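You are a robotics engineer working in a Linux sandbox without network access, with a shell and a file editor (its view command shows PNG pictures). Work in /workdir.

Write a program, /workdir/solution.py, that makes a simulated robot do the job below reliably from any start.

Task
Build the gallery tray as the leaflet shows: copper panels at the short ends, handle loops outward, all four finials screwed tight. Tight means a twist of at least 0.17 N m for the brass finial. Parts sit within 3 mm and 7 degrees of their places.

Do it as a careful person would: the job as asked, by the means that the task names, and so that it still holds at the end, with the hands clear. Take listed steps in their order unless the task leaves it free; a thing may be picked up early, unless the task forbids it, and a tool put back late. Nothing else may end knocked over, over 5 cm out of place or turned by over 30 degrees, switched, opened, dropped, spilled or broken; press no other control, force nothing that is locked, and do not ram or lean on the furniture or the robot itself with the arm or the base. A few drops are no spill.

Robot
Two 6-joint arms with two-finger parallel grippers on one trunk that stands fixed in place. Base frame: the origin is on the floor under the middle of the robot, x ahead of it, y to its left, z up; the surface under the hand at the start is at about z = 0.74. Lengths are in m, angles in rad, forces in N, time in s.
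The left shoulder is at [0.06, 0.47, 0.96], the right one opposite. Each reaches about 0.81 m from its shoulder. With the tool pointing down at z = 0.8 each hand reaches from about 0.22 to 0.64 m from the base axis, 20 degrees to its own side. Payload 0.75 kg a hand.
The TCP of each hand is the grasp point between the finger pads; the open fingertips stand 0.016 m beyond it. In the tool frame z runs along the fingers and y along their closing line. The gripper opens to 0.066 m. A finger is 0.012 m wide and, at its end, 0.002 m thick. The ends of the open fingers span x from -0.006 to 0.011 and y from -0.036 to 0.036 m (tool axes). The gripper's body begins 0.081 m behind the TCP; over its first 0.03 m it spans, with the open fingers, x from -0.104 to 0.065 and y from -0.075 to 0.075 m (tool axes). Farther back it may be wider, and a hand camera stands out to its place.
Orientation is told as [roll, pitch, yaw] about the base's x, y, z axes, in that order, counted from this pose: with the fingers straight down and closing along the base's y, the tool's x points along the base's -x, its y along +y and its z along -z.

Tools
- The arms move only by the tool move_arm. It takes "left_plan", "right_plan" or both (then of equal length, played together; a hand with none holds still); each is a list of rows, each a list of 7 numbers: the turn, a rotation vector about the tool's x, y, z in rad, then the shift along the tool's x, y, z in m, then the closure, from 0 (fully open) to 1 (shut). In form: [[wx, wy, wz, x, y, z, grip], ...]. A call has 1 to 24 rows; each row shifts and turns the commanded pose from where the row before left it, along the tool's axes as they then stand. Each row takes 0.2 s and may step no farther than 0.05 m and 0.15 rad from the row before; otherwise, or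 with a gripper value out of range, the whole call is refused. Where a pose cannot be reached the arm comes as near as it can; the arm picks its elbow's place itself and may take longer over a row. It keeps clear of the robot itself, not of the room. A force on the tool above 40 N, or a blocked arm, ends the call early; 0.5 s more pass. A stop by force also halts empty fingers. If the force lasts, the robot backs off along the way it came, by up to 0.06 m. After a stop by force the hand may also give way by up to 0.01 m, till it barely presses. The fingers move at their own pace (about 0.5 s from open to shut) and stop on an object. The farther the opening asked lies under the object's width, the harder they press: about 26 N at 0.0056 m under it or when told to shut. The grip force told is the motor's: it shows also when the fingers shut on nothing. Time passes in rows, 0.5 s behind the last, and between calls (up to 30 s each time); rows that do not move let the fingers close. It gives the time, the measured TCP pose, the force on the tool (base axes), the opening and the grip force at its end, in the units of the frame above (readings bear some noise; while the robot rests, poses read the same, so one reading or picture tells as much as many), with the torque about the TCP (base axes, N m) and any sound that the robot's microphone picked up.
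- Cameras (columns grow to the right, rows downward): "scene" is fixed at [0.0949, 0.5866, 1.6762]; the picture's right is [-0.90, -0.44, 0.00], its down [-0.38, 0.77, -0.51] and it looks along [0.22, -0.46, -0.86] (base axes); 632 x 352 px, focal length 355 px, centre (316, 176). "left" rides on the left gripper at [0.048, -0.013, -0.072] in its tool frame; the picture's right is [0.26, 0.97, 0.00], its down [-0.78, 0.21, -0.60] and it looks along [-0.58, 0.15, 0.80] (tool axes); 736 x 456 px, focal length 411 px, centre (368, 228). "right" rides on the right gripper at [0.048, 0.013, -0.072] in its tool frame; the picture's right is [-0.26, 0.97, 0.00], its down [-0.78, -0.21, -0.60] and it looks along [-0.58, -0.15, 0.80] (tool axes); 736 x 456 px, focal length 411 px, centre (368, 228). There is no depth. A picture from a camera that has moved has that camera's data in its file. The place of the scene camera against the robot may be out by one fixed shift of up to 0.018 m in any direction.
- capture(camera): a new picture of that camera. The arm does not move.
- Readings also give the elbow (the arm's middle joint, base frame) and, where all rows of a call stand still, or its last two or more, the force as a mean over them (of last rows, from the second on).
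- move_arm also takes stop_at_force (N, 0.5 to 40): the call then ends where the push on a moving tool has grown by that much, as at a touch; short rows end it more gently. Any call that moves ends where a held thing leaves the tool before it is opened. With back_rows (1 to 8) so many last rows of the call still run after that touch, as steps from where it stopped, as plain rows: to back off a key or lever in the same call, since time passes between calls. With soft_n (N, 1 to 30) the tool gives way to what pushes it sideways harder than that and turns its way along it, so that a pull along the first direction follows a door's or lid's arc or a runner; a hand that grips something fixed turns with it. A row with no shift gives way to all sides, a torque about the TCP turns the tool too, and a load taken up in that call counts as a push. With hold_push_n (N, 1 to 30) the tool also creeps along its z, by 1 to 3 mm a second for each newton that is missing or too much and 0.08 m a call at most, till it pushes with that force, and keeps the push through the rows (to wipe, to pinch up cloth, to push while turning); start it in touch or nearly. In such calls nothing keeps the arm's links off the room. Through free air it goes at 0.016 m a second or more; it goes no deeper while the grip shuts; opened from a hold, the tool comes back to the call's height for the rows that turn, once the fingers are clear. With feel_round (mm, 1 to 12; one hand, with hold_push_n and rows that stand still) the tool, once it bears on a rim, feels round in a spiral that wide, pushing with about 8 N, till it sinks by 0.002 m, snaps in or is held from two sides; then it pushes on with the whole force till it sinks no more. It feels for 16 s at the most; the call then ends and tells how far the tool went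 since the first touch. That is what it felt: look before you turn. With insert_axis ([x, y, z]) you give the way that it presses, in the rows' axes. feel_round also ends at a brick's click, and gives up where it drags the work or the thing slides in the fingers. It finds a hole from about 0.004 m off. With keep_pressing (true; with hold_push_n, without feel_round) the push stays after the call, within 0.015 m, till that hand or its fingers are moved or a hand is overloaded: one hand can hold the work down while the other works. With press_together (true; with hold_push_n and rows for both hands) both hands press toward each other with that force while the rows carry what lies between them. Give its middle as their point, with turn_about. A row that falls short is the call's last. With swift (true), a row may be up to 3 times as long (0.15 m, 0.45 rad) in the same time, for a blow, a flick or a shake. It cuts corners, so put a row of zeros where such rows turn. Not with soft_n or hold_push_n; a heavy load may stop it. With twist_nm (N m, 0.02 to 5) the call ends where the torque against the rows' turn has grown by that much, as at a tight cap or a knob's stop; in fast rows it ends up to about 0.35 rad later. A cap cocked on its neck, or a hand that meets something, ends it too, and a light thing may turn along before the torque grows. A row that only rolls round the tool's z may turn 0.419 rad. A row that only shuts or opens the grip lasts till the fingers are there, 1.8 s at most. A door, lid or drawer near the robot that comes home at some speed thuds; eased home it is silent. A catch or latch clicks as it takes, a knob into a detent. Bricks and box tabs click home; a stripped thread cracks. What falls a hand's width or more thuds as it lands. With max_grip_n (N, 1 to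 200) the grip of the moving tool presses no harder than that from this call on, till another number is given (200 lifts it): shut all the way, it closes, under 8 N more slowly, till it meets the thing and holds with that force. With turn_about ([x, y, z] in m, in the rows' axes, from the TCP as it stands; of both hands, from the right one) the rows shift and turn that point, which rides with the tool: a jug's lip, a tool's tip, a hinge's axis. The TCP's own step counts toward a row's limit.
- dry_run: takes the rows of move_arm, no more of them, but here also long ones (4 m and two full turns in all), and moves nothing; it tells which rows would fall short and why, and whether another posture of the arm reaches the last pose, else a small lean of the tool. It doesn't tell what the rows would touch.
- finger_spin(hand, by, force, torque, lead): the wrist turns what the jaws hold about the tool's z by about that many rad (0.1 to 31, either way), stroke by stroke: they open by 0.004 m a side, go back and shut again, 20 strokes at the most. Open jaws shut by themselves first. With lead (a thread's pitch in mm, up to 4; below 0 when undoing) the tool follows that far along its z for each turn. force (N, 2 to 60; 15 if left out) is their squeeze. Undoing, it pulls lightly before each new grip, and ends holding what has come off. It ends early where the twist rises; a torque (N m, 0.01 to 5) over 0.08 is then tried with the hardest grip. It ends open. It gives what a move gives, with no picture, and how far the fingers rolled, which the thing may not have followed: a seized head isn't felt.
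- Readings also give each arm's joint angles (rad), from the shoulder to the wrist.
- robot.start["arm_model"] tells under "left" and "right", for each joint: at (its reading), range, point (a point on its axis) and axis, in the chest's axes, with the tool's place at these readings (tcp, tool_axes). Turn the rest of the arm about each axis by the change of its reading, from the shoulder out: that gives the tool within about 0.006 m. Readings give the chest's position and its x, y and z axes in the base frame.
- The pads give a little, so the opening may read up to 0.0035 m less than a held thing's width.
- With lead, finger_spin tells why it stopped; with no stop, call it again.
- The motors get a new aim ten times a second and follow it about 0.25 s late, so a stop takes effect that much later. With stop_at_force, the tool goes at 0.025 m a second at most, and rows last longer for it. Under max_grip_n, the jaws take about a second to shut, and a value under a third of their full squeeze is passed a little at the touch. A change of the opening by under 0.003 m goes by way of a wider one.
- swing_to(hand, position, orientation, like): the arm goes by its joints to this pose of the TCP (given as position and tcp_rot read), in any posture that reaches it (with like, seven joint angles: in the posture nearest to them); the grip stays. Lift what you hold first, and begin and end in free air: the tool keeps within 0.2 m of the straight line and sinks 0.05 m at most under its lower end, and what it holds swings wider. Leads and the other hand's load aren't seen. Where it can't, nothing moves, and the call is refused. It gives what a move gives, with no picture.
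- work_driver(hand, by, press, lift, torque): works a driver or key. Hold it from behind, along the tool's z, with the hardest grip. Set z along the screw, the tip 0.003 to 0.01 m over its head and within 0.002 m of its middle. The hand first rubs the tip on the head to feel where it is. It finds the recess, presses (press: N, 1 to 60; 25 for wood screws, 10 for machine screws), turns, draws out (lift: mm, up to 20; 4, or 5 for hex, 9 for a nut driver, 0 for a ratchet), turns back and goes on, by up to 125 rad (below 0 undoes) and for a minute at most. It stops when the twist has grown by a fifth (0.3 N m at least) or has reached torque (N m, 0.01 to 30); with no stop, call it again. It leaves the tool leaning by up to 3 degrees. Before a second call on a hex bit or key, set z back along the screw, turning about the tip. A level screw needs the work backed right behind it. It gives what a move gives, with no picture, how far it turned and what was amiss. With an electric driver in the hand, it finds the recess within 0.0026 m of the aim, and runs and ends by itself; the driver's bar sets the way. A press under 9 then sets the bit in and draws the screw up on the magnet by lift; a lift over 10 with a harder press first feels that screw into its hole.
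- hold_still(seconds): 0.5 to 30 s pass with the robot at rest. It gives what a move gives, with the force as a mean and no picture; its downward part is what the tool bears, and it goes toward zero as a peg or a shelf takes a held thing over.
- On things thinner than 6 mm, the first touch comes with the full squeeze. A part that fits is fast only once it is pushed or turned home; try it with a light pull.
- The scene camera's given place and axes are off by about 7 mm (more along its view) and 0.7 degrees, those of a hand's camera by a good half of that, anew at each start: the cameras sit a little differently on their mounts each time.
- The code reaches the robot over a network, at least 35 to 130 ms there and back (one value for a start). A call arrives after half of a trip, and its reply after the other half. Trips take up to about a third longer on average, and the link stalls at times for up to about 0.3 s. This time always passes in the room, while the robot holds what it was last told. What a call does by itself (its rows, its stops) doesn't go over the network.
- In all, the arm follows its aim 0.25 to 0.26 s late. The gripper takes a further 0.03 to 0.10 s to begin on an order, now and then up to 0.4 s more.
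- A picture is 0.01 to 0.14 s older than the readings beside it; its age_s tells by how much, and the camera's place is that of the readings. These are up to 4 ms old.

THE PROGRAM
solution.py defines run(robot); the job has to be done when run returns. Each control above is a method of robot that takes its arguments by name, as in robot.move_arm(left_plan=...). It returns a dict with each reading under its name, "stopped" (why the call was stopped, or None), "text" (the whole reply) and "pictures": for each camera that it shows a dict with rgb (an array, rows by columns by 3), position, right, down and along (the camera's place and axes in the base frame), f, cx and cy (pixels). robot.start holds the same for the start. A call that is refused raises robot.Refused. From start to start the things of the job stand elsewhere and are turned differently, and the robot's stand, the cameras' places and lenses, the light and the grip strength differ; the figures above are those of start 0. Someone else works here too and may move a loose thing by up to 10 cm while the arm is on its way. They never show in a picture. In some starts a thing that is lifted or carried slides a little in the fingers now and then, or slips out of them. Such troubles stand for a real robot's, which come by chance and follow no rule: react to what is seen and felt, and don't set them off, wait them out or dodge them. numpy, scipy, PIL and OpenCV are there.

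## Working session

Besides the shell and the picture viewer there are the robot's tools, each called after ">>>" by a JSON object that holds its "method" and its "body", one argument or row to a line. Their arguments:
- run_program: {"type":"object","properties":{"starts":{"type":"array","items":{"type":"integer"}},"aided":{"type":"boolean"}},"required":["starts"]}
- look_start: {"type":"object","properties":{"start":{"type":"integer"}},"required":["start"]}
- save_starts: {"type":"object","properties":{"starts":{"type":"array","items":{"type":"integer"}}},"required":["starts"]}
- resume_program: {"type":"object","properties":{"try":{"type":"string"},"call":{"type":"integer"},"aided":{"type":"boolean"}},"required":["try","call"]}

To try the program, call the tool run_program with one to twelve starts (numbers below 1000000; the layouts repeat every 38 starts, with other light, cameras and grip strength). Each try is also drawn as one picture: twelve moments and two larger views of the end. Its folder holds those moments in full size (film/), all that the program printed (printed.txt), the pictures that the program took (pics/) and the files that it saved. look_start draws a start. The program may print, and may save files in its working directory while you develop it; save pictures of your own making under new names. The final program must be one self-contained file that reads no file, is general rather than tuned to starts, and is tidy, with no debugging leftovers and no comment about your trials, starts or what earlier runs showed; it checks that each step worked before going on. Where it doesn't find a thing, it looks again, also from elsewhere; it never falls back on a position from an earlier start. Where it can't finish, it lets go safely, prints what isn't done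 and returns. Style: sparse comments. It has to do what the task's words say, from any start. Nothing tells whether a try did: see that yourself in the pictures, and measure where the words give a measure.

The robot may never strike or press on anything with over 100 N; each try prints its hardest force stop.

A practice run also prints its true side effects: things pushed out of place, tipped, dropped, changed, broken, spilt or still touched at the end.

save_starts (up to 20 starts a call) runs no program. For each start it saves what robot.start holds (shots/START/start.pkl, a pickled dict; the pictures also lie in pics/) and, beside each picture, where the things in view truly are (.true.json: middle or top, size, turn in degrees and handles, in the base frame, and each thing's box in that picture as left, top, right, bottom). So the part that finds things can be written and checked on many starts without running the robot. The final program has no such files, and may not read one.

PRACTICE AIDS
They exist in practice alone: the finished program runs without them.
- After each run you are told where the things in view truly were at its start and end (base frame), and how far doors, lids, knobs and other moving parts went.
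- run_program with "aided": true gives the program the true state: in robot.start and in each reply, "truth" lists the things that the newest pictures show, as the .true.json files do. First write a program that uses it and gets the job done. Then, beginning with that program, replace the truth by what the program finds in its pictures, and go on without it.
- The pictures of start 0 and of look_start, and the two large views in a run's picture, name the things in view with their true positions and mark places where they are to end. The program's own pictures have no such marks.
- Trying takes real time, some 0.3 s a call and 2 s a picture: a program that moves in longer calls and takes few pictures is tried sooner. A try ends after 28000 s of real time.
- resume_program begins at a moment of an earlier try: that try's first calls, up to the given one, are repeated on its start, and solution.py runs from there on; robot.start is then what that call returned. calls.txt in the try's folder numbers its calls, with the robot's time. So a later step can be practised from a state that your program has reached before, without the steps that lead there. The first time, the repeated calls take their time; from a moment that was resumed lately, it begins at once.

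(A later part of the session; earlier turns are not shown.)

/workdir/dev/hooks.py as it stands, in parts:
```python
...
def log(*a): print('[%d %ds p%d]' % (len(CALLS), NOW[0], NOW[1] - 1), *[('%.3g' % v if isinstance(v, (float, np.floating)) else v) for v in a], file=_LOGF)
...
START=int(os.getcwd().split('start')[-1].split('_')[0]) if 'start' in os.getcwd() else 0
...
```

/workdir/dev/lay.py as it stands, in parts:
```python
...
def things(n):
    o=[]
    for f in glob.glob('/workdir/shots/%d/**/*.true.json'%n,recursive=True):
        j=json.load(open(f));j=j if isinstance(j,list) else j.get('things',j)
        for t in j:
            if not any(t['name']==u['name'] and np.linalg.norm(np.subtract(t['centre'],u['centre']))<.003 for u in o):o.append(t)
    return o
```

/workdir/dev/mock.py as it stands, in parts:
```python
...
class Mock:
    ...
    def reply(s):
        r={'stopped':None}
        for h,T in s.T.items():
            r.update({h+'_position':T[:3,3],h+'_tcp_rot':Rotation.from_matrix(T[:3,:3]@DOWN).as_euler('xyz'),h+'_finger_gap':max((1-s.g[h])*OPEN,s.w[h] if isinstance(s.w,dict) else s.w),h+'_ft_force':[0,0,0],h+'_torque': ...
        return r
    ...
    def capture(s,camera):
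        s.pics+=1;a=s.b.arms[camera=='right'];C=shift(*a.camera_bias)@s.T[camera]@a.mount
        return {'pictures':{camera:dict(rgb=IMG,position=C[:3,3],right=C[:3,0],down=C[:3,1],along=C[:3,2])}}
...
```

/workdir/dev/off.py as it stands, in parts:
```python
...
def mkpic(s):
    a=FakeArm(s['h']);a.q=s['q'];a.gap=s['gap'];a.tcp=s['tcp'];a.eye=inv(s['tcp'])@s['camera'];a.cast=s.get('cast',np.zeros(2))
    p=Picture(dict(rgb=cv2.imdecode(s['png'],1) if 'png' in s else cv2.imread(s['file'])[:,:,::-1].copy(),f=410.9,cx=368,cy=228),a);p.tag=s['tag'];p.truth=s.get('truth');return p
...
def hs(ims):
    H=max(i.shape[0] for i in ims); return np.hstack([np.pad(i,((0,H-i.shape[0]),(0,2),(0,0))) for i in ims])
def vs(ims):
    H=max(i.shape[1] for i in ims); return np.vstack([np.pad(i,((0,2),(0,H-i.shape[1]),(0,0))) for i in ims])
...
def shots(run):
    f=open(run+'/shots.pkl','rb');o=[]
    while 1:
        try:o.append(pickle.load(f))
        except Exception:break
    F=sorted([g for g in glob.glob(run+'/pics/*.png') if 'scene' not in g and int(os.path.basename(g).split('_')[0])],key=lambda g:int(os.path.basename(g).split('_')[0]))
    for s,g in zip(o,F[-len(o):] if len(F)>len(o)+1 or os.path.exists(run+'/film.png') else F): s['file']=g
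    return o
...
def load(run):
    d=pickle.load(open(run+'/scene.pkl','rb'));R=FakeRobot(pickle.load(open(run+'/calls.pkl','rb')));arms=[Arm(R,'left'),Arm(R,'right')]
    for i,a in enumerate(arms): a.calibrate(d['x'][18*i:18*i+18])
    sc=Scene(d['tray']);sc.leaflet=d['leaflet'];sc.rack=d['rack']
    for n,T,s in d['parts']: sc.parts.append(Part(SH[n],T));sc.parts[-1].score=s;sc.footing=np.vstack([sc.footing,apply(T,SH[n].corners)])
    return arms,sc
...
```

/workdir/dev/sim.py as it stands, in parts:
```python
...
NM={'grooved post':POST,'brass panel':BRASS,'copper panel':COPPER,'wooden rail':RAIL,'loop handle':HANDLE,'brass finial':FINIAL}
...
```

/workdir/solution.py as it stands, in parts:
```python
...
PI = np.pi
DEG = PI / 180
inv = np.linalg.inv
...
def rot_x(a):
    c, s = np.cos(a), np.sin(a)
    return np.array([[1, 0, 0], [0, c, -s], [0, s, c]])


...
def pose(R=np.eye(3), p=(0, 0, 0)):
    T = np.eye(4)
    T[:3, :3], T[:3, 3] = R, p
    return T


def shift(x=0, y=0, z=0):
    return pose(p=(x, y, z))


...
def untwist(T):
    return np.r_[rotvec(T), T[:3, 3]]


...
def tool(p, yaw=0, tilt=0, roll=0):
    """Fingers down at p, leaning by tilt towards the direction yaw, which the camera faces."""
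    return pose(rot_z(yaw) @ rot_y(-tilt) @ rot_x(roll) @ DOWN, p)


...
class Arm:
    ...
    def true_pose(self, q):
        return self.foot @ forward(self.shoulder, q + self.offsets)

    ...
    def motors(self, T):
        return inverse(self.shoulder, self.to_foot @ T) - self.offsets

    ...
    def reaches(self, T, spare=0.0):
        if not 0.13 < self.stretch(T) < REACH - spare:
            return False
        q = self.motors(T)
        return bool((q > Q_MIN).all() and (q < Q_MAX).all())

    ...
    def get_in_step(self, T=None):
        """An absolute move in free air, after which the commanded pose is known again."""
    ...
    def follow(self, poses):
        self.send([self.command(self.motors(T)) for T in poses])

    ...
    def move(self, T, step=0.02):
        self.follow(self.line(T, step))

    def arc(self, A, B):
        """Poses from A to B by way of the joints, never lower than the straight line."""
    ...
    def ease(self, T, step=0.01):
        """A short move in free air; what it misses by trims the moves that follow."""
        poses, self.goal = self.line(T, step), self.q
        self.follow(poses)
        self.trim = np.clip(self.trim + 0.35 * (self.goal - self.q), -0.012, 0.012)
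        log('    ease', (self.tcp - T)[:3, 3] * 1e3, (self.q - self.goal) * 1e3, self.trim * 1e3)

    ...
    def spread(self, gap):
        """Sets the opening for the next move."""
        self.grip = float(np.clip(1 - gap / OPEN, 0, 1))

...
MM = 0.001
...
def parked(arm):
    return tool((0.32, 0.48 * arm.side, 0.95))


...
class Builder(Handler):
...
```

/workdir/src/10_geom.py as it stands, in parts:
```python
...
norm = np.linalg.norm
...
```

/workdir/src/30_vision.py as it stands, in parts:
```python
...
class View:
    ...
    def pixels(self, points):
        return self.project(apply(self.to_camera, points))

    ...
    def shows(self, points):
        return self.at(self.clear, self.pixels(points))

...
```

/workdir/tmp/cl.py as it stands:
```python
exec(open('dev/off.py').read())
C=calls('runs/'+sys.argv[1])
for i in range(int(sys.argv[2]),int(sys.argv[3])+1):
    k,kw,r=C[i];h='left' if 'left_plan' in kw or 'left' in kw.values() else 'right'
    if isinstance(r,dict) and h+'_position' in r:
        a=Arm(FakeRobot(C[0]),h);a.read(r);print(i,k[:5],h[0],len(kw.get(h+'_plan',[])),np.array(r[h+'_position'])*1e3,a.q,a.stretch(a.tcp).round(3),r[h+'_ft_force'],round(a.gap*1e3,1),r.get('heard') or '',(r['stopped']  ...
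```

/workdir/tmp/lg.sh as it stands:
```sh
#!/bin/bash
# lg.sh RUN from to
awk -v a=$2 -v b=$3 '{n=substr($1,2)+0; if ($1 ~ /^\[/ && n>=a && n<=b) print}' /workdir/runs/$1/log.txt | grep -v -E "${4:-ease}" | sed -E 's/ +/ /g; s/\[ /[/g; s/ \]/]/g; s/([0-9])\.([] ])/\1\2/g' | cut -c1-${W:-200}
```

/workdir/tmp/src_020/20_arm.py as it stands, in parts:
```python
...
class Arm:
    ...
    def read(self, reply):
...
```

View /workdir/start0/pics/000_scene.png

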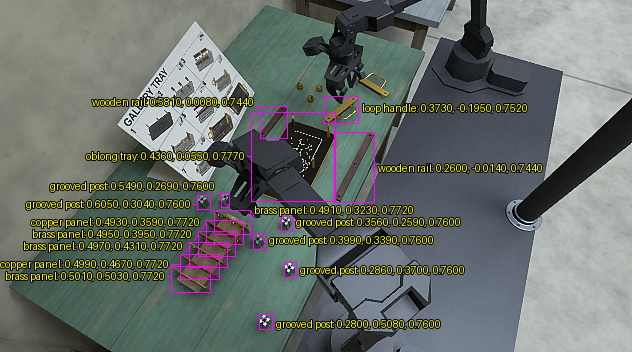

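```bash
cd /workdir; export OMP_NUM_THREADS=1; cat > dev/e16.py <<'EOF'

def run(robot):
    import traceback
    b = Builder(robot); L, R = b.arms
    try:
        for a in b.arms: a.get_in_step(parked(a))
        for giver, taker in ((L, R), (R, L))[:1 + (START == 0)]:
          for gx, gt, tx, tt in ((-25, 0, 25, 0), (-15, 0, 15, 0), (25, 0, -25, 0), (-20, 20, 20, -10), (20, -10, -20, 20)):
            s = giver.side
            # panel frame: x along length, z toward the taker
            P = pose(rot_x(s * PI / 4), (0.33, 0, 0.9)) @ shift(z=-0.0195)
            Tt = P @ tool((tx * MM, 0, 0.035), 0, tt * DEG)
            Tg = P @ shift(z=0.0195) @ pose(rot_x(-s * PI / 2)) @ tool((gx * MM, 0, 0.014), 0, gt * DEG)
            log('CASE', giver.name, gx, gt, tx, tt, giver.reaches(Tg), taker.reaches(Tt), giver.motors(Tg), taker.motors(Tt))
            try:
                giver.spread(0.039); giver.follow(giver.arc(giver.true_pose(giver.goal), Tg)); giver.ease(Tg)
                taker.spread(0.03); taker.follow(taker.arc(taker.true_pose(taker.goal), Tt @ shift(z=-0.1)))
                for d in (0.06, 0.04, 0.02, 0.01, 0):
                    taker.move(Tt @ shift(z=-d)); log('   at', d, untwist(inv(Tt) @ taker.tcp) * 1e3, (giver.tcp - Tg)[:3, 3] * 1e3, taker.force, taker.reply['text'][:150].replace('\n', ' | '))
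                if gx == -15: robot.capture(camera='scene')
                taker.move(Tt @ shift(z=-0.1))
            except Failed as e:
                log('FAILED', e, taker.reply['text'][:400].replace('\n', ' | '))
                taker.move(taker.tcp @ shift(z=-0.08)); taker.get_in_step(); giver.get_in_step()
          for a in (taker, giver): a.follow(a.arc(a.true_pose(a.goal), parked(a)))
    except Exception:
        log('CRASH', traceback.format_exc())
EOF
cat src/*.py dev/hooks.py dev/e16.py > solution.py
```

```text
(no output)
```

>>> {"method": "run_program", "body": {
  "starts": [0],
  "aided": true
}}

```text
start 0: the program ran to its end; ended at 109 s after 88 calls; force stops 0; side effects: none; picture: runs/021_start0/film.png
truly, at the start (base frame, m): oblong tray middle [0.436, 0.055, 0.777], turned 93.0 degrees; grooved post middle [0.286, 0.37, 0.76], turned -118.0 degrees; grooved post middle [0.399, 0.339, 0.76], turned -22.0 degrees; grooved post middle [0.605, 0.304, 0.76], turned -97.0 degrees; grooved post middle [0.28, 0.508, 0.76], turned 172.0 degrees; grooved post middle [0.549, 0.269, 0.76], turned 44.0 degrees; grooved post middle [0.356, 0.259, 0.76], turned 82.0 degrees; brass panel middle [0.501, 0.503, 0.772], turned -3.0 degrees; brass panel middle [0.497, 0.431, 0.772], turned -3.0 degrees; brass panel middle [0.495, 0.395, 0.772], turned -3.0 degrees; brass panel middle [0.491, 0.323, 0.772], turned -3.0 degrees; copper panel middle [0.499, 0.467, 0.772], turned -3.0 degrees; copper panel middle [0.493, 0.359, 0.772], turned -3.0 degrees; wooden rail middle [0.26, -0.014, 0.744], turned -90.0 degrees; wooden rail middle [0.581, 0.008, 0.744], turned -93.0 degrees; loop handle middle [0.373, -0.195, 0.752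], turned 161.0 degrees
truly, at the end (base frame, m): oblong tray middle [0.436, 0.055, 0.777], turned 93.0 degrees; grooved post middle [0.399, 0.339, 0.76], turned -22.0 degrees; grooved post middle [0.605, 0.304, 0.76], turned -97.0 degrees; grooved post middle [0.28, 0.508, 0.76], turned 172.0 degrees; grooved post middle [0.549, 0.269, 0.76], turned 44.0 degrees; grooved post middle [0.356, 0.259, 0.76], turned 82.0 degrees; brass panel middle [0.501, 0.503, 0.772], turned -3.0 degrees; brass panel middle [0.497, 0.431, 0.772], turned -3.0 degrees; brass panel middle [0.495, 0.395, 0.772], turned -3.0 degrees; brass panel middle [0.491, 0.323, 0.772], turned -3.0 degrees; copper panel middle [0.499, 0.467, 0.772], turned -3.0 degrees; copper panel middle [0.493, 0.359, 0.772], turned -3.0 degrees; wooden rail middle [0.26, -0.014, 0.744], turned -90.0 degrees; wooden rail middle [0.581, 0.008, 0.744], turned -93.0 degrees; loop handle middle [0.373, -0.195, 0.752], turned 161.0 degrees; loop handle middle [0.333, -0.371, 0.752], turned -107.0 degrees
```

```bash
cd /workdir; sed -E 's/ +/ /g' runs/021_start0/log.txt | cut -c1-330 | head -60
```

```text
[2 3s p-1] CASE left -25 0 25 0 True True [-0.9 0.3 1.8 -1. 0.5 -0.1] [0.8 0.4 1.7 1. 0.6 0.1]
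[4 7s p-1] ease [ 0.6 -1.2 -1.4] [-0.9 6.2 -5.3 1.5 -1. -4.4] [ 0.3 -2.2 1.9 -0.5 0.3 1.6]
[6 11s p-1] at 0.06 [ 3.4 2.1 4.9 -0.5 -1.3 -59.7] [ 0.6 -1.2 -1.4] [-2.6 -1.8 0.4] time: 11.7 | left_position: [0.3056, 0.0086, 0.9094] | left_tcp_rot: [-0.785, 0.002, 0.002] | left_ft_force: [1.4, -1.5, -1.5] | left_torque: [-0.01, 0.0, 0.0
[7 12s p-1] at 0.04 [ 5.4 0.7 3.5 0.6 -0.9 -38.2] [ 0.6 -1.2 -1.4] [-1.8 -1.7 0.4] time: 12.5 | left_position: [0.3056, 0.0085, 0.9095] | left_tcp_rot: [-0.785, 0.002, 0.002] | left_ft_force: [0.9, -0.5, -2.5] | left_torque: [0.0, -0.01, 0.0
[8 13s p-1] at 0.02 [ 5.4 0.7 3.5 0.1 -1.8 -19.4] [ 0.6 -1.2 -1.4] [-1.7 -1.8 1.3] time: 13.5 | left_position: [0.3056, 0.0084, 0.9097] | left_tcp_rot: [-0.785, 0.002, 0.002] | left_ft_force: [0.6, -0.6, -1.4] | left_torque: [-0.02, 0.0, 0.0
[9 14s p-1] at 0.01 [ 5.4 0.7 3.5 0.4 -1.9 -9.3] [ 0.6 -1.2 -1.4] [-2.3 -2. 0.1] time: 14.3 | left_position: [0.3056, 0.0084, 0.9098] | left_tcp_rot: [-0.785, 0.0, 0.002] | left_ft_force: [1.1, 0.3, -1.5] | left_torque: [0.0, 0.04, 0.02] | l
[10 15s p-1] at 0 [ 3.4 -0.7 5. 0.4 -1.8 0.7] [ 0.6 -1.2 -1.4] [-2.2 -1.8 -0.2] time: 15.1 | left_position: [0.3057, 0.0084, 0.91] | left_tcp_rot: [-0.787, 0.0, 0.002] | left_ft_force: [0.0, -1.0, -1.7] | left_torque: [-0.03, 0.0, 0.06] | l
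[11 16s p-1] CASE left -15 0 15 0 True True [-0.9 0.4 1.8 -1. 0.5 -0.1] [0.8 0.4 1.7 1. 0.6 0.1]
[13 18s p-1] ease [ 0.8 -0.1 -0.1] [ 1.2 1.2 -0.7 -3.7 -1. -0. ] [-0.1 -2.6 2.1 0.8 0.7 1.6]
[15 20s p-1] at 0.06 [ 8.4 -0.7 5. -0.4 -1.5 -60.1] [ 0.8 -0.1 -0.1] [-2.1 -2.4 0.1] time: 20.6 | left_position: [0.3159, 0.0094, 0.9101] | left_tcp_rot: [-0.789, 0.002, 0.003] | left_ft_force: [-1.5, 1.5, -0.1] | left_torque: [-0.03, -0.03, 0
[16 21s p-1] at 0.04 [ 8.4 0.7 3.5 0.9 -1.8 -40.1] [ 0.8 -0.1 -0.1] [-1.6 -1.9 0.5] time: 21.4 | left_position: [0.3159, 0.0093, 0.9102] | left_tcp_rot: [-0.789, 0.002, 0.003] | left_ft_force: [-0.7, 1.9, 0.6] | left_torque: [0.0, 0.0, 0.03] | 
[17 22s p-1] at 0.02 [ 8.4 0.7 3.5 -0.4 -2.1 -20.7] [ 0.8 -0.1 -0.1] [-2.2 -2.3 0.4] time: 22.2 | left_position: [0.3159, 0.0092, 0.9102] | left_tcp_rot: [-0.789, 0.002, 0.001] | left_ft_force: [-0.4, 2.4, -0.2] | left_torque: [-0.01, -0.04, 0
[18 23s p-1] at 0.01 [ 8.4 -0.7 5. 0. -2.7 -11.5] [ 0.8 -0.1 -0.1] [-1.1 -2.4 0.4] time: 23.0 | left_position: [0.316, 0.0091, 0.9103] | left_tcp_rot: [-0.789, 0.0, 0.001] | left_ft_force: [-0.6, 1.8, -0.3] | left_torque: [-0.04, -0.02, 0.08
[19 23s p-1] at 0 [ 7.4 0. 2.8 -0.4 -1.7 -0.8] [ 0.8 -0.1 -0.1] [-2.2 -1.6 0.7] time: 23.8 | left_position: [0.316, 0.009, 0.9104] | left_tcp_rot: [-0.789, 0.0, 0.001] | left_ft_force: [-0.9, 1.3, 0.4] | left_torque: [0.0, -0.03, 0.04] | le
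[20 25s p-1] CASE left 25 0 -25 0 True True [-0.8 0.4 1.7 -1. 0.6 -0.1] [0.9 0.3 1.8 1. 0.5 0.1]
[22 27s p-1] ease [ 0.3 -0.6 1.3] [-0.1 -1.1 -1.2 -3.2 -0.6 2.8] [-0. -2.2 2.5 1.9 0.9 0.6]
[24 29s p-1] at 0.06 [ 7.4 3.5 3.5 -0.2 -2.9 -59. ] [ 0.3 -0.6 1.3] [-2.3 -2.7 -0.2] time: 29.8 | left_position: [0.3553, 0.0091, 0.9111] | left_tcp_rot: [-0.789, -0.002, 0.002] | left_ft_force: [-1.1, 1.2, 1.2] | left_torque: [0.03, 0.0, -0.0
[25 30s p-1] at 0.04 [ 9.4 3.6 6.3 -1.1 -2.3 -39.5] [ 0.3 -0.6 1.3] [-1.6 -1.4 0.6] time: 30.8 | left_position: [0.3554, 0.0091, 0.9111] | left_tcp_rot: [-0.789, -0.002, 0.002] | left_ft_force: [-0.7, 1.3, 0.7] | left_torque: [0.02, 0.0, -0.0
[26 31s p-1] at 0.02 [ 7.4 3.5 3.5 -0.2 -2.2 -19.4] [ 0.3 -0.6 1.3] [-1.2 -0.7 1.3] time: 31.8 | left_position: [0.3554, 0.009, 0.911] | left_tcp_rot: [-0.789, -0.002, 0.002] | left_ft_force: [-1.0, 1.4, 0.7] | left_torque: [-0.02, 0.0, -0.05
[27 32s p-1] at 0.01 [ 7.4 2.8 2.8 -0.3 -1.6 -8.6] [ 0.3 -0.6 1.3] [-2.3 -2.1 0. ] time: 32.6 | left_position: [0.3554, 0.009, 0.911] | left_tcp_rot: [-0.789, -0.002, 0.002] | left_ft_force: [-0.9, 0.4, 0.8] | left_torque: [0.0, 0.02, 0.01] | 
[28 33s p-1] at 0 [ 9.4 3.6 3.5 -0.6 -1.4 1.9] [ 0.3 -0.6 1.3] [-1.7 -1.9 0.4] time: 33.4 | left_position: [0.3554, 0.009, 0.9109] | left_tcp_rot: [-0.789, -0.002, 0.002] | left_ft_force: [-1.2, 0.4, 0.5] | left_torque: [0.01, 0.0, -0.01
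[29 35s p-1] CASE left -20 20 20 -10 False True [-1.1 0.3 2. -0.5 0.1 -0.8] [0.8 0.5 1.6 1. 0.9 0.1]
[30 36s p-1] FAILED the left arm fell short time: 35.0 | left_position: [0.3554, 0.009, 0.9108] | left_tcp_rot: [-0.789, -0.002, 0.002] | left_ft_force: [-0.5, 0.1, 0.8] | left_torque: [0.02, -0.01, 0.01] | left_finger_gap: 0.0391 | left_grasp_force: 0.1 | left_joint angles: [0.824, 0.429, 0.0, 1.689, 0.97, 0.623, 0.122] | left_
[33 39s p-1] CASE left 20 -10 -20 20 True False [-0.8 0.5 1.6 -1. 0.8 -0.1] [1.1 0.3 2. 0.5 0.1 0.8]
[35 41s p-1] ease [ 1. 0. -0.4] [ 2.3 3.7 -4.1 -1.1 3.8 -0.1] [-0.8 -1.3 1.5 0.4 -1.3 0. ]
[37 44s p-1] at 0.06 [ 95.4 58.9 1.1 12.1 -20.4 -60. ] [ 1. 0. -0.4] [-1.6 -2. 0.4] time: 44.1 | left_position: [0.3509, 0.0097, 0.9099] | left_tcp_rot: [-0.794, 0.126, -0.124] | left_ft_force: [-0.4, -0.5, -0.6] | left_torque: [0.0, -0.05, 0
[38 45s p-1] at 0.04 [113.1 82. -0.7 18.3 -23.1 -40. ] [ 1. 0. -0.4] [-1.7 -2.2 -0.3] time: 45.4 | left_position: [0.3509, 0.0098, 0.9102] | left_tcp_rot: [-0.794, 0.126, -0.124] | left_ft_force: [-0.6, -1.1, -1.0] | left_torque: [0.03, -0.05, 
[39 46s p-1] FAILED the right arm fell short time: 46.4 | left_position: [0.3509, 0.0097, 0.9104] | left_tcp_rot: [-0.794, 0.126, -0.126] | left_ft_force: [-0.1, -0.1, -0.4] | left_torque: [-0.01, -0.02, 0.05] | left_finger_gap: 0.0391 | left_grasp_force: 0.1 | left_joint angles: [0.778, 0.497, 0.0, 1.581, 0.965, 0.855, 0.117] |
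[44 55s p-1] CASE right -25 0 25 0 True True [0.9 0.3 1.8 1. 0.5 0.1] [-0.8 0.4 1.7 -1. 0.6 -0.1]
[46 60s p-1] ease [-0.5 1.8 -0.1] [ 2.9 4.2 -7.3 -7.1 2.5 9.5] [-1. -1.5 2.5 2.5 -0.9 -3.3]
[48 64s p-1] at 0.06 [ -1.4 0. -2.8 0.7 0.5 -59.5] [-0.5 1.8 -0.1] [-2.4 1.3 0.7] time: 64.4 | left_position: [0.3543, 0.0534, 0.9527] | left_tcp_rot: [-0.784, 0.002, 0.002] | left_ft_force: [-2.4, 1.3, 0.7] | left_torque: [0.03, 0.03, -0.0
[49 65s p-1] at 0.04 [ -3.4 0. -0. 1. 1.3 -39.7] [-0.5 1.8 -0.1] [-1.5 2. 0.6] time: 65.2 | left_position: [0.354, 0.0399, 0.9381] | left_tcp_rot: [-0.782, 0.0, 0.0] | left_ft_force: [-1.5, 2.0, 0.6] | left_torque: [0.02, 0.03, -0.04] | le
[50 66s p-1] at 0.02 [ -1.4 -0.7 -0.7 0.7 -0.1 -19.9] [-0.5 1.8 -0.1] [-1.2 1.9 0.4] time: 66.2 | left_position: [0.3543, 0.0249, 0.9251] | left_tcp_rot: [-0.784, 0.0, 0.001] | left_ft_force: [-1.2, 1.9, 0.4] | left_torque: [0.03, 0.05, -0.05]
[51 67s p-1] at 0.01 [-3.4 -1.4 -1.4 0.9 0.3 -9.4] [-0.5 1.8 -0.1] [-1.7 1.9 0.8] time: 67.0 | left_position: [0.3541, 0.0178, 0.9174] | left_tcp_rot: [-0.782, 0.0, 0.002] | left_ft_force: [-1.7, 1.9, 0.8] | left_torque: [0.01, 0.03, -0.15]
[52 67s p-1] at 0 [-3.4 -1.4 -1.4 0.8 -0. 0.2] [-0.5 1.8 -0.1] [-2.2 2.6 1.4] time: 67.9 | left_position: [0.3542, 0.0108, 0.9108] | left_tcp_rot: [-0.782, 0.0, 0.002] | left_ft_force: [-2.2, 2.6, 1.4] | left_torque: [0.1, 0.03, -0.05] | 
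[53 69s p-1] CASE right -15 0 15 0 True True [0.9 0.4 1.8 1. 0.5 0.1] [-0.8 0.4 1.7 -1. 0.6 -0.1]
[55 71s p-1] ease [ 0.2 -0. -2.2] [ 0.8 4.6 -1.8 -6.5 -1.4 4.9] [-1.3 -3.1 3.2 4.8 -0.4 -5. ]
[57 73s p-1] at 0.06 [ -5.4 1.4 -4.2 1.6 0.8 -59.7] [ 0.2 -0. -2.2] [-2.6 1.6 -0.2] time: 73.4 | left_position: [0.3434, 0.0538, 0.9526] | left_tcp_rot: [-0.78, 0.004, 0.002] | left_ft_force: [-2.6, 1.6, -0.2] | left_torque: [0.02, 0.05, -0.0
[58 74s p-1] at 0.04 [ -5.4 2.8 -2.8 1.6 1.3 -39.5] [ 0.2 -0. -2.2] [-1.2 2.6 0.8] time: 74.2 | left_position: [0.3434, 0.0398, 0.938] | left_tcp_rot: [-0.78, 0.004, 0.0] | left_ft_force: [-1.2, 2.6, 0.8] | left_torque: [0.05, 0.04, -0.1] | le
[59 75s p-1] at 0.02 [ -5.4 2.8 -2.8 1.1 1.2 -20.1] [ 0.2 -0. -2.2] [-1.3 1.9 -0.1] time: 75.0 | left_position: [0.3439, 0.026, 0.9243] | left_tcp_rot: [-0.78, 0.004, 0.0] | left_ft_force: [-1.3, 1.9, -0.1] | left_torque: [0.05, 0.06, -0.08] | 
[60 75s p-1] at 0.01 [ -5.4 -4.2 -8.5 -2.7 2.1 -10.7] [ 0.2 -0. -2.2] [-1.3 3.1 1.4] time: 75.8 | left_position: [0.3477, 0.02, 0.9171] | left_tcp_rot: [-0.78, 0.003, 0.009] | left_ft_force: [-1.3, 3.1, 1.4] | left_torque: [-0.02, 0.04, -0.08]
[61 76s p-1] at 0 [ -3.4 -12. -14.9 -6.2 3.1 -2.6] [ 0.2 -0. -2.2] [-0.1 4. 1.2] time: 76.6 | left_position: [0.3512, 0.015, 0.9106] | left_tcp_rot: [-0.782, 0.002, 0.019] | left_ft_force: [-0.1, 4.0, 1.2] | left_torque: [-0.02, 0.07, -0.0
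[62 78s p-1] CASE right 25 0 -25 0 True True [0.8 0.4 1.7 1. 0.6 0.1] [-0.9 0.3 1.8 -1. 0.5 -0.1]
[64 80s p-1] ease [ 1.5 -0.1 -0.4] [-1.7 2.6 -3.6 -3.8 -0.2 7.3] [-0.7 -4. 4.4 6.1 -0.3 -7.6]
[66 82s p-1] at 0.06 [ -3.4 2.8 -7.1 0.1 1.4 -59.2] [ 1.5 -0.1 -0.4] [-2. 1.9 -0.7] time: 82.6 | left_position: [0.3049, 0.0538, 0.9518] | left_tcp_rot: [-0.782, 0.007, 0.003] | left_ft_force: [-2.0, 1.9, -0.7] | left_torque: [0.05, 0.03, -0.
[67 83s p-1] at 0.04 [ -3.4 1.4 -8.5 -0.1 1.5 -38.6] [ 1.5 -0.1 -0.4] [-1.3 1.8 0.4] time: 83.6 | left_position: [0.3051, 0.0393, 0.9372] | left_tcp_rot: [-0.782, 0.007, 0.005] | left_ft_force: [-1.3, 1.8, 0.4] | left_torque: [0.03, 0.02, -0.0
[68 84s p-1] at 0.02 [ -3.4 1.4 -8.5 -0.6 1.4 -19.3] [ 1.5 -0.1 -0.4] [-2. 1.7 1. ] time: 84.6 | left_position: [0.3056, 0.0256, 0.9236] | left_tcp_rot: [-0.782, 0.007, 0.005] | left_ft_force: [-2.0, 1.7, 1.0] | left_torque: [0.05, 0.01, -0.0
[69 85s p-1] at 0.01 [-3.4 1.4 -8.5 -0.3 1.3 -9.9] [ 1.5 -0.1 -0.4] [-2. 1.6 0.5] time: 85.4 | left_position: [0.3053, 0.0189, 0.917] | left_tcp_rot: [-0.782, 0.007, 0.005] | left_ft_force: [-2.0, 1.6, 0.5] | left_torque: [0.05, 0.03, -0.06
[70 86s p-1] at 0 [-3.4 2.8 -7.1 0.1 1.8 0. ] [ 1.5 -0.1 -0.4] [-2.2 1.2 0. ] time: 86.2 | left_position: [0.3049, 0.0122, 0.9097] | left_tcp_rot: [-0.782, 0.007, 0.003] | left_ft_force: [-2.2, 1.2, 0.0] | left_torque: [0.0, 0.05, -0.08
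[71 87s p-1] CASE right -20 20 20 -10 False True [1.1 0.3 2. 0.5 0.1 0.8] [-0.8 0.5 1.6 -1. 0.9 -0.1]
[72 89s p-1] FAILED the right arm fell short time: 87.8 | left_position: [0.305, 0.0811, 0.9815] | left_tcp_rot: [-0.787, -0.002, 0.001] | left_ft_force: [1.0, -2.6, -0.7] | left_torque: [-0.01, -0.06, 0.04] | left_finger_gap: 0.0301 | left_grasp_force: 0.1 | left_joint angles: [0.791, 0.065, 0.0, 1.965, 0.881, 0.7, 0.213] | lef
[75 92s p-1] CASE right 20 -10 -20 20 True False [0.8 0.5 1.6 1. 0.8 0.1] [-1.1 0.3 2. -0.5 0.1 -0.8]
[77 94s p-1] ease [ 0.4 -0.9 -1.7] [-1.3 1.1 3.8 1.5 -3.2 2.1] [ 0.5 -0.4 -1.3 -0.5 1.1 -0.7]
[79 97s p-1] at 0.06 [-94.7 57.3 4.4 11.6 18.6 -61.4] [ 0.4 -0.9 -1.7] [-1.1 2.1 -0.8] time: 97.0 | left_position: [0.2781, 0.0621, 0.9358] | left_tcp_rot: [-0.712, -0.206, 0.208] | left_ft_force: [-1.1, 2.1, -0.8] | left_torque: [-0.07, -0.03, 
[80 98s p-1] at 0.04 [-115.3 81.3 0.1 16.1 23.5 -41.6] [ 0.4 -0.9 -1.7] [-1.4 2.2 0.4] time: 98.0 | left_position: [0.2806, 0.0513, 0.9181] | left_tcp_rot: [-0.689, -0.185, 0.195] | left_ft_force: [-1.4, 2.2, 0.4] | left_torque: [0.03, 0.01, -0.
[81 99s p-1] FAILED the left arm fell short time: 99.1 | left_position: [0.2815, 0.0392, 0.9023] | left_tcp_rot: [-0.677, -0.169, 0.178] | left_ft_force: [-1.0, 2.9, 0.5] | left_torque: [0.1, 0.05, -0.05] | left_finger_gap: 0.0301 | left_grasp_force: 0.1 | left_joint angles: [1.063, 0.211, 0.0, 2.023, 0.36, 0.232, 0.857] | left_
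```

```bash
cd /workdir; export OMP_NUM_THREADS=1; cat dev/lay.py; cat > tmp/s1.py <<'EOF'
exec(open('dev/sim.py').read())
for nm in NM:
    P=np.array([t['centre'][:2]+[ [u for u in things(n) if u['name']=='oblong tray'][0]['centre'][1],n] for n in range(38) for t in things(n) if t['name']==nm] or [[0,0,0,0]])*1e3
    print(nm,len(P),P[:,:2].min(0),P[:,:2].max(0),(P[:,1]-P[:,2]).min(),(P[:,1]-P[:,2]).max())
    if nm=='grooved post': print(P[P[:,0]<240])
for r,n in (('79',3),('98',22)):
    _,sc=load('runs/020_start'+r)
    for t in things(n):
        if t['name']=='grooved post': print(r,t['centre'],min(norm(p.middle-t['centre']) for p in sc.parts).round(3))
EOF
python3 tmp/s1.py; grep -h -E "leaflet|TROUBLE|END|found|CRASH" runs/020_start{79,98,81,20}/log.txt | cut -c1-220
```

```text
import json,glob,numpy as np,cv2
def things(n):
    o=[]
    for f in glob.glob('/workdir/shots/%d/**/*.true.json'%n,recursive=True):
        j=json.load(open(f));j=j if isinstance(j,list) else j.get('things',j)
        for t in j:
            if not any(t['name']==u['name'] and np.linalg.norm(np.subtract(t['centre'],u['centre']))<.003 for u in o):o.append(t)
    return o
grooved post 221 [210.  43.] [705. 623.] 65.0 577.0
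[[  235.   470.     3.  6000.]
 [  235.   458.    50.  8000.]
 [  210.   159.   -63. 14000.]
 [  220.   440.   106. 17000.]
 [  216.   206.  -106. 18000.]
 [  231.   557.   109. 22000.]
 [  235.   396.   116. 31000.]
 [  232.   415.    34. 32000.]
 [  212.   379.    53. 34000.]
 [  222.   227.    53. 34000.]]
brass panel 151 [329. 129.] [630. 527.] 187.0 466.0
copper panel 76 [346. 164.] [612. 491.] 223.0 430.0
wooden rail 73 [ 207. -181.] [648. 200.] -198.0 207.0
loop handle 47 [ 257. -478.] [ 460. -109.] -426.0 -207.0
brass finial 2 [ 397. -207.] [ 494. -196.] -230.0 -201.0
79 [0.389, 0.212, 0.76] 0.002
79 [0.455, 0.236, 0.76] 0.002
79 [0.334, 0.344, 0.76] 0.002
79 [0.462, 0.558, 0.76] 0.002
79 [0.335, 0.46, 0.76] 0.002
98 [0.468, 0.593, 0.76] 0.0
98 [0.331, 0.412, 0.76] 0.0
98 [0.282, 0.369, 0.76] 0.001
98 [0.529, 0.371, 0.76] 0.0
98 [0.231, 0.557, 0.76] 0.0
[88 131s p41] leaflet (array([589.2, 118. ]), np.float64(6.0)) 22 {'post': 1, 'brass panel': 0, 'copper panel': 0, 'rail': 0, 'handle': 0, 'finial': 0}
[94 169s p43]     found 0.702 [665.8 107.3 750. ] -6.5e-06
[226 365s p68] TROUBLE a post or its place is out of reach
[226 365s p68] TROUBLE a post or its place is out of reach
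[226 365s p68] TROUBLE a post or its place is out of reach
[226 365s p68] TROUBLE a post or its place is out of reach
[226 365s p68] TROUBLE a post or its place is out of reach
[226 365s p68] TROUBLE a post or its place is out of reach
[226 365s p68] CRASH Traceback (most recent call last):
[226 365s p68] END {'post': 1, 'brass panel': 4, 'copper panel': 2, 'rail': 2, 'handle': 2, 'finial': 4} 0 (246, 56)
[94 137s p44] leaflet (array([593.4, 154.4]), np.float64(0.0)) 25 {'post': 1, 'brass panel': 0, 'copper panel': 0, 'rail': 0, 'handle': 0, 'finial': 0}
[158 294s p72]     found 1.5 [205.9 504.7 760. ] 1
[169 309s p74] TROUBLE the post is not in the fingers
[174 314s p76]     found 1.68 [495.  580.8 749.6] -1.24e-05
[263 445s p93] TROUBLE the post is not in the fingers
[268 451s p95]     found 1.62 [333.6 410.7 760. ] 1
[304 504s p102] TROUBLE the fingers do not get down to the post
[315 518s p104] TROUBLE the fingers do not get down to the post
[321 527s p105] TROUBLE the left arm fell short
[333 540s p107] TROUBLE the fingers do not get down to the post
[400 640s p120] TROUBLE a post is not where it should be
[404 645s p122]     found 1.6 [302.9 285.1 749.8] -8.82e-07
[454 722s p129] TROUBLE a post or its place is out of reach
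[454 722s p129] TROUBLE a post or its place is out of reach
[454 722s p129] TROUBLE a post or its place is out of reach
[454 722s p129] TROUBLE a post or its place is out of reach
[454 722s p129] TROUBLE a post or its place is out of reach
[454 722s p129] TROUBLE a post or its place is out of reach
[454 722s p129] CRASH Traceback (most recent call last):
[454 722s p129] END {'post': 1, 'brass panel': 4, 'copper panel': 2, 'rail': 2, 'handle': 2, 'finial': 4} 0 (254, 97)
[90 135s p42] leaflet (array([681.7,  49.7]), np.float64(-6.0)) 23 {'post': 0, 'brass panel': 0, 'copper panel': 0, 'rail': 0, 'handle': 0, 'finial': 0}
[155 262s p54] TROUBLE stopped in row 16 (left hand): the held thing left the tool; the commanded pose is now the measured one
[161 269s p56]     found 1.49 [422.9 212.2 749.9] -3.73e-06
[192 323s p63] TROUBLE a post is not where it should be
[196 330s p65]     found 1.29 [368.9 195.5 750.1] -8.79e-06
[312 518s p84] TROUBLE a post or its place is out of reach
[312 518s p84] TROUBLE a post or its place is out of reach
[312 518s p84] TROUBLE a post or its place is out of reach
[312 518s p84] TROUBLE a post or its place is out of reach
[312 518s p84] TROUBLE a post or its place is out of reach
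[312 518s p84] TROUBLE a post or its place is out of reach
[312 518s p84] CRASH Traceback (most recent call last):
[312 518s p84] END {'post': 1, 'brass panel': 4, 'copper panel': 2, 'rail': 2, 'handle': 2, 'finial': 4} 0 (245, 63)
[88 137s p41] leaflet (array([ 665. , -147.8]), np.float64(14.0)) 22 {'post': 0, 'brass panel': 0, 'copper panel': 0, 'rail': 0, 'handle': 0, 'finial': 0}
[100 185s p43] TROUBLE stopped in row 13 (left hand): the held thing left the tool; the commanded pose is now the measured one
[265 490s p105]     found 1.71 [449.4  86.  770.1] 1
[276 506s p107] TROUBLE stopped in row 9 (left hand): the held thing left the tool; the commanded pose is now the measured one
[283 513s p109]     found 1.63 [389.2 507.  760.1] 1
[360 634s p123] TROUBLE the post is not in the fingers
[366 645s p125]     found 1.58 [476.4  -0.3 769.9] 1
[441 779s p138] TROUBLE the post does not go in
[522 924s p152] TROUBLE the post does not go in
[631 1114s p171] TROUBLE the post does not go in
[713 1261s p185] TROUBLE the post does not go in
[799 1417s p200] TROUBLE the post does not go in
[880 1561s p214] TROUBLE the post does not go in
[966 1717s p229] TROUBLE the post does not go in
[1052 1872s p244] TROUBLE the post does not go in
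[1052 1872s p244] CRASH Traceback (most recent call last):
[1052 1872s p244] END {'post': 2, 'brass panel': 4, 'copper panel': 2, 'rail': 2, 'handle': 2, 'finial': 4} 0 (245, 124)
```

```bash
cd /workdir; ls runs/020_start79/film; python3 -c "
import cv2,glob,numpy as np
F=sorted(glob.glob('runs/020_start79/film/*.png'));print(cv2.imread(F[-1]).shape)
G=sorted(glob.glob('runs/020_start98/film/*.png'))
cv2.imwrite('tmp/a.png',np.hstack([cv2.resize(cv2.imread(f),(760,570)) for f in (F[-1],G[0])]))"
```

```text
00_0s.png
01_18s.png
02_44s.png
03_66s.png
04_86s.png
05_102s.png
06_129s.png
07_177s.png
08_214s.png
09_255s.png
10_317s.png
11_366s.png
(400, 640, 3)
```

View /workdir/tmp/a.png

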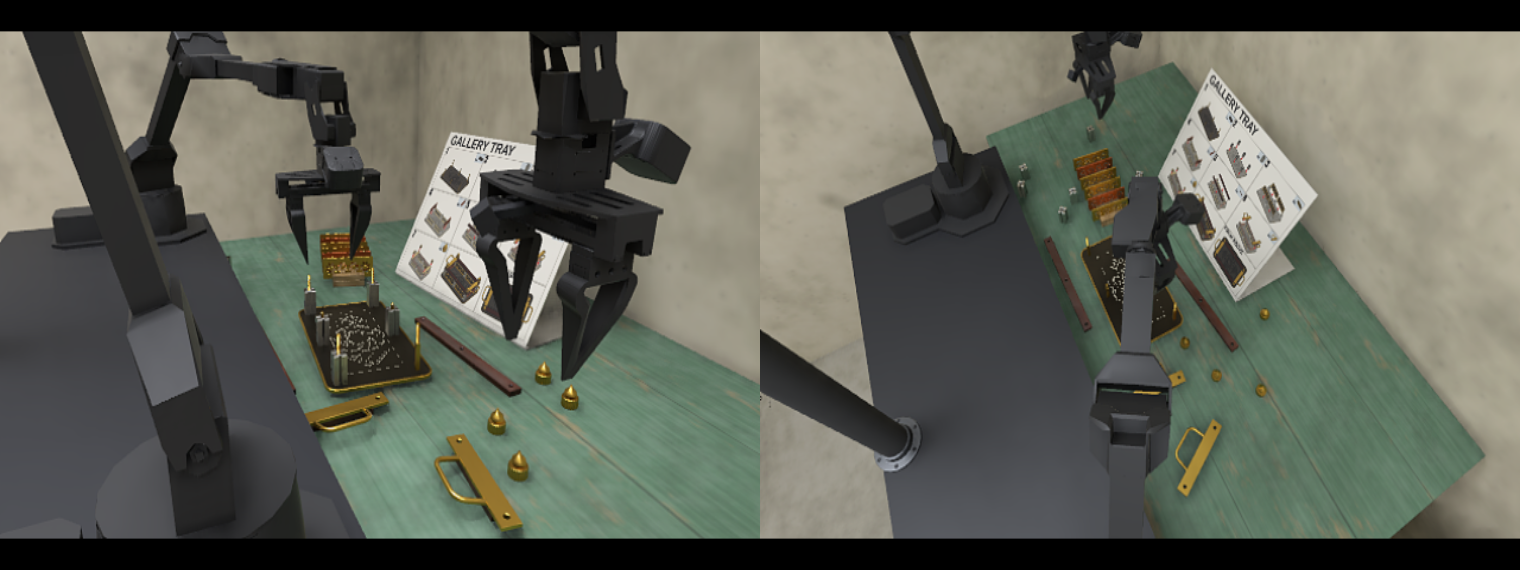

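```bash
cd /workdir; export OMP_NUM_THREADS=1; cat > tmp/s2.py <<'EOF'
exec(open('dev/off.py').read())
ims=[]
for r,pts in (('98',[(.206,.505,.76)]),('79',[(.22,.5,.76),(.22,.3,.76)])):
    S=shots('runs/020_start'+r)[18:46];o=[]
    for i,s in enumerate(S):
        p=mkpic(s)
        if p.shows(np.array(pts)).any() and norm(p.camera[:3,3]-pts[0])<.5: o.append(i+18);print(r,i+18,p.camera[:3,3]*1e3,p.pixels(np.array(pts)).ravel());ims.append(cv2.resize(p.rgb[:,:,::-1],None,fx=.5,fy=.5,interpolation=cv2.INTER_AREA))
cv2.imwrite('tmp/a.png',vs([hs(ims[i:i+4]) for i in range(0,len(ims),4)]))
EOF
python3 tmp/s2.py
```

```text
98 36 [  92.16  401.16 1019.52] [614.05  28.33]
98 41 [  87.18  438.9  1017.24] [417.86 148.33]
98 42 [ 137.08  494.52 1016.28] [274.92  24.43]
79 34 [ 110.17  338.71 1018.22] [ 792.59 -165.46  440.3   120.51]
79 40 [  85.24  418.2  1018.71] [559.14 110.66 280.29 193.79]
79 41 [  92.66  449.88 1016.99] [344.73 159.41  26.34   0.03]
```

View /workdir/tmp/a.png

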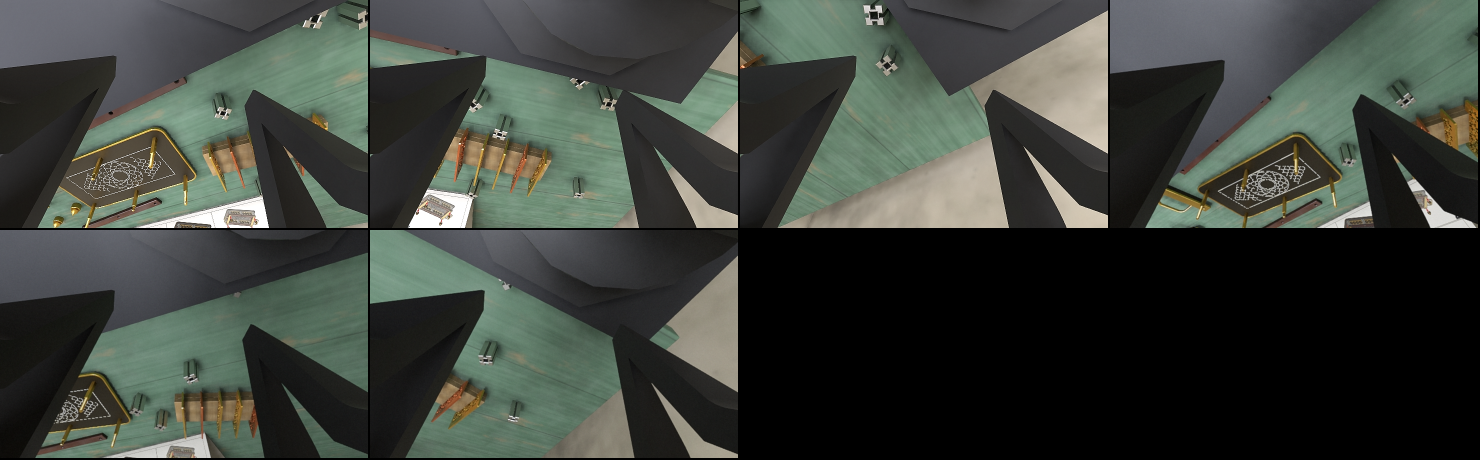

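```bash
cd /workdir; export OMP_NUM_THREADS=1; W=170 tmp/lg.sh 020_start98 290 400 "ease|tray|sink|thread|load" | head -50; python3 tmp/cl.py 020_start98 298 304;python3 tmp/cl.py 020_start98 319 321; python3 tmp/cl.py 020_start98 328 346
```

```text
[290 485s p99] seated -0.583 [-0.1 0.2] [-0.8 0.7 4.4]
[294 491s p100] part 86 0.843 0.92 [0 -0 2.6 -0.1 0.4 -0.2]
[294 491s p100] MOVE post 1.19 left [205.9 504.7 760] [301.6 235.7 750.5] -30 9 
[296 495s p101] part 56 0.505 0.92 [-0 0 -11.6 0.1 -0.1 -0.1]
[299 500s p101] reply move_arm {'left hand out of reach, approached as far as the arm can': "row 2 (row 2: the arm would meet the robot's body; short by 0.012 m and 0.0 r
[301 501s p102] part 44 0.557 0.92 [0 -0 12.1 0.2 -0 -0]
[303 504s p102] at grasp [-1.2 15.6 5.6 17.4 -1 -17.7]
[304 504s p102] TROUBLE the fingers do not get down to the post
[305 506s p102] MOVE post 1.18 left [206.1 504.4 759.9] [301.6 235.7 750.5] -30 9 
[307 509s p103] part 63 0.568 0.92 [0 0 -9.3 -0 -0.1 -0]
[310 513s p103] reply move_arm {'left hand out of reach, approached as far as the arm can': "row 2 (row 2: the arm would meet the robot's body; short by 0.014 m and 0.0 r
[312 514s p104] part 45 0.57 0.92 [0 -0 3.7 -0.1 0.1 0]
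[314 517s p104] at grasp [1.5 19.6 -1.2 18.3 -1 -20.2]
[315 518s p104] TROUBLE the fingers do not get down to the post
[316 520s p104] MOVE post 1.19 left [206 504.6 759.9] [301.6 235.7 750.5] -30 9 
[318 522s p105] part 65 0.586 0.92 [0 0 -1.3 0.1 -0 -0]
[321 527s p105] reply move_arm {'left hand out of reach, approached as far as the arm can': "row 2 (row 2: the arm would meet the robot's body; short by 0.017 m and 0.0 r
[321 527s p105] TROUBLE the left arm fell short
[323 529s p105] MOVE post 1.18 left [206.1 504.5 759.9] [301.6 235.7 750.5] -30 9 
[325 531s p106] part 58 0.523 0.92 [-0 0 -0.7 -0.1 -0.1 -0]
[328 536s p106] reply move_arm {'left hand out of reach, approached as far as the arm can': "row 2 (row 2: the arm would meet the robot's body; short by 0.014 m and 0.0 r
[330 536s p107] part 43 0.544 0.92 [0 -0 11.7 0.1 0.2 0]
[332 539s p107] at grasp [-2 10.6 1.1 16.6 -1.3 -21]
[333 540s p107] TROUBLE the fingers do not get down to the post
[334 542s p107] MOVE post 1.17 left [206.1 504.6 759.8] [301.6 235.7 750.5] -30 9 
[336 544s p108] part 68 0.613 0.92 [-0 0 -11.7 0.1 -0.2 -0.1]
[341 550s p109] part 62 0.785 0.92 [0 -0 14.2 -0.4 0.1 -0.3]
[343 553s p109] at grasp [2 2.3 -0.4 1.8 -0.6 1.1]
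[344 554s p109] gap 19.5 [2.1 4.3 -0.4 2.1 -0.5 1.7]
[394 633s p118] seated 0.452 [2.3 13.5] [-1.1 8 3.9]
[398 639s p119] part 23 0.225 0.23 [-0 -0 64.3 0.3 0.1 -0]
[400 640s p120] part none
[400 640s p120] TROUBLE a post is not where it should be
298 swing l 0 [209.4 496.8 861.5] [-0.1  -0.06  2.49  0.22  1.2   0.33] 0.249 [-0.4, 0.3, 0.2] 65.9  
299 move_ l 3 [210.7 497.2 843.4] [-0.1   0.01  2.51  0.23  1.12  0.3 ] 0.245 [1.0, 0.1, 1.4] 36.0  
300 move_ l 1 [207.1 499.4 831.5] [-0.09  0.05  2.53  0.25  1.07  0.29] 0.24 [0.0, 0.0, 1.1] 36.0  
302 move_ l 1 [207.9 500.2 825.3] [-0.09  0.07  2.53  0.25  1.04  0.27] 0.239 [-0.1, -0.4, 1.5] 36.0  
303 move_ l 5 [206.6 500.4 798.5] [-0.09  0.18  2.54  0.27  0.93  0.23] 0.236 [-0.6, 1.2, 1.1] 36.0  
304 move_ l 1 [206.9 501.2 794. ] [-0.08  0.2   2.54  0.28  0.91  0.23] 0.236 [-0.1, -0.2, 0.7] 36.0  
319 move_ l 7 [208.6 499.4 891.1] [-0.09 -0.15  2.46  0.22  1.33  0.35] 0.259 [0.5, 0.7, 0.9] 65.9  
320 swing l 0 [210.3 498.7 861.1] [-0.09 -0.05  2.49  0.23  1.2   0.32] 0.25 [0.7, 0.6, 2.0] 65.9  
321 move_ l 3 [209.1 498.1 846.4] [-0.09 -0.    2.51  0.23  1.14  0.31] 0.245 [0.0, -0.7, 0.8] 36.0  
328 move_ l 3 [209.8 497.3 845.1] [-0.09  0.    2.51  0.23  1.13  0.31] 0.245 [0.7, -0.2, 1.2] 36.0  
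329 move_ l 1 [207.9 497.8 833.6] [-0.09  0.04  2.52  0.24  1.08  0.29] 0.241 [-0.5, 0.0, 1.2] 36.0  
331 move_ l 1 [206.9 498.8 827.5] [-0.09  0.06  2.53  0.25  1.05  0.27] 0.239 [0.1, 0.1, 1.0] 36.0  
332 move_ l 5 [208.5 499.  801. ] [-0.09  0.17  2.53  0.26  0.94  0.23] 0.237 [0.7, 0.3, 1.1] 36.0  
333 move_ l 1 [207.9 499.4 797.3] [-0.09  0.19  2.54  0.27  0.93  0.23] 0.237 [-0.3, -0.4, 0.9] 36.0  
334 move_ l 7 [211.4 499.6 893.2] [-0.08 -0.16  2.45  0.22  1.33  0.34] 0.26 [0.5, -0.2, -1.2] 36.0  
335 move_ l 7 [157.5 520.5 972.6] [ 0.52 -0.87  2.53 -0.02  1.48  1.06] 0.239 [1.2, 0.4, 1.9] 65.9  
337 move_ l 7 [209.8 498.7 890.1] [-0.09 -0.14  2.45  0.22  1.32  0.35] 0.259 [-0.1, 0.4, 1.3] 65.9  
338 swing l 0 [211.1 498.3 861.9] [-0.09 -0.05  2.49  0.23  1.2   0.32] 0.251 [-0.3, -0.3, 1.8] 65.9  
339 move_ l 3 [211.3 498.4 813.1] [-0.09  0.13  2.52  0.26  0.99  0.26] 0.24 [0.7, 0.1, 0.7] 36.0  
340 move_ l 1 [211.5 498.5 806.6] [-0.09  0.15  2.52  0.26  0.97  0.25] 0.24 [0.5, 0.0, 1.7] 36.0  
342 move_ l 1 [211.7 499.1 800.2] [-0.08  0.17  2.53  0.26  0.93  0.24] 0.239 [0.7, 0.2, 1.1] 36.0  
343 move_ l 5 [210.1 499.1 774.2] [-0.08  0.28  2.53  0.29  0.83  0.2 ] 0.238 [-0.3, 0.1, 2.0] 36.0  
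344 move_ l 1 [209.7 499.5 773.8] [-0.08  0.28  2.53  0.29  0.83  0.19] 0.238 [0.1, -0.7, 2.6] 19.5  
345 move_ l 9 [213.7 496.  878.2] [-0.09 -0.11  2.47  0.21  1.26  0.33] 0.256 [-0.6, -0.6, -2.2] 19.5  
346 move_ l 9 [294.9 228.4 876.9] [-0.96  0.38  1.78  0.27  1.44  0.5 ] 0.426 [-1.3, 3.0, -1.2] 19.5  
```

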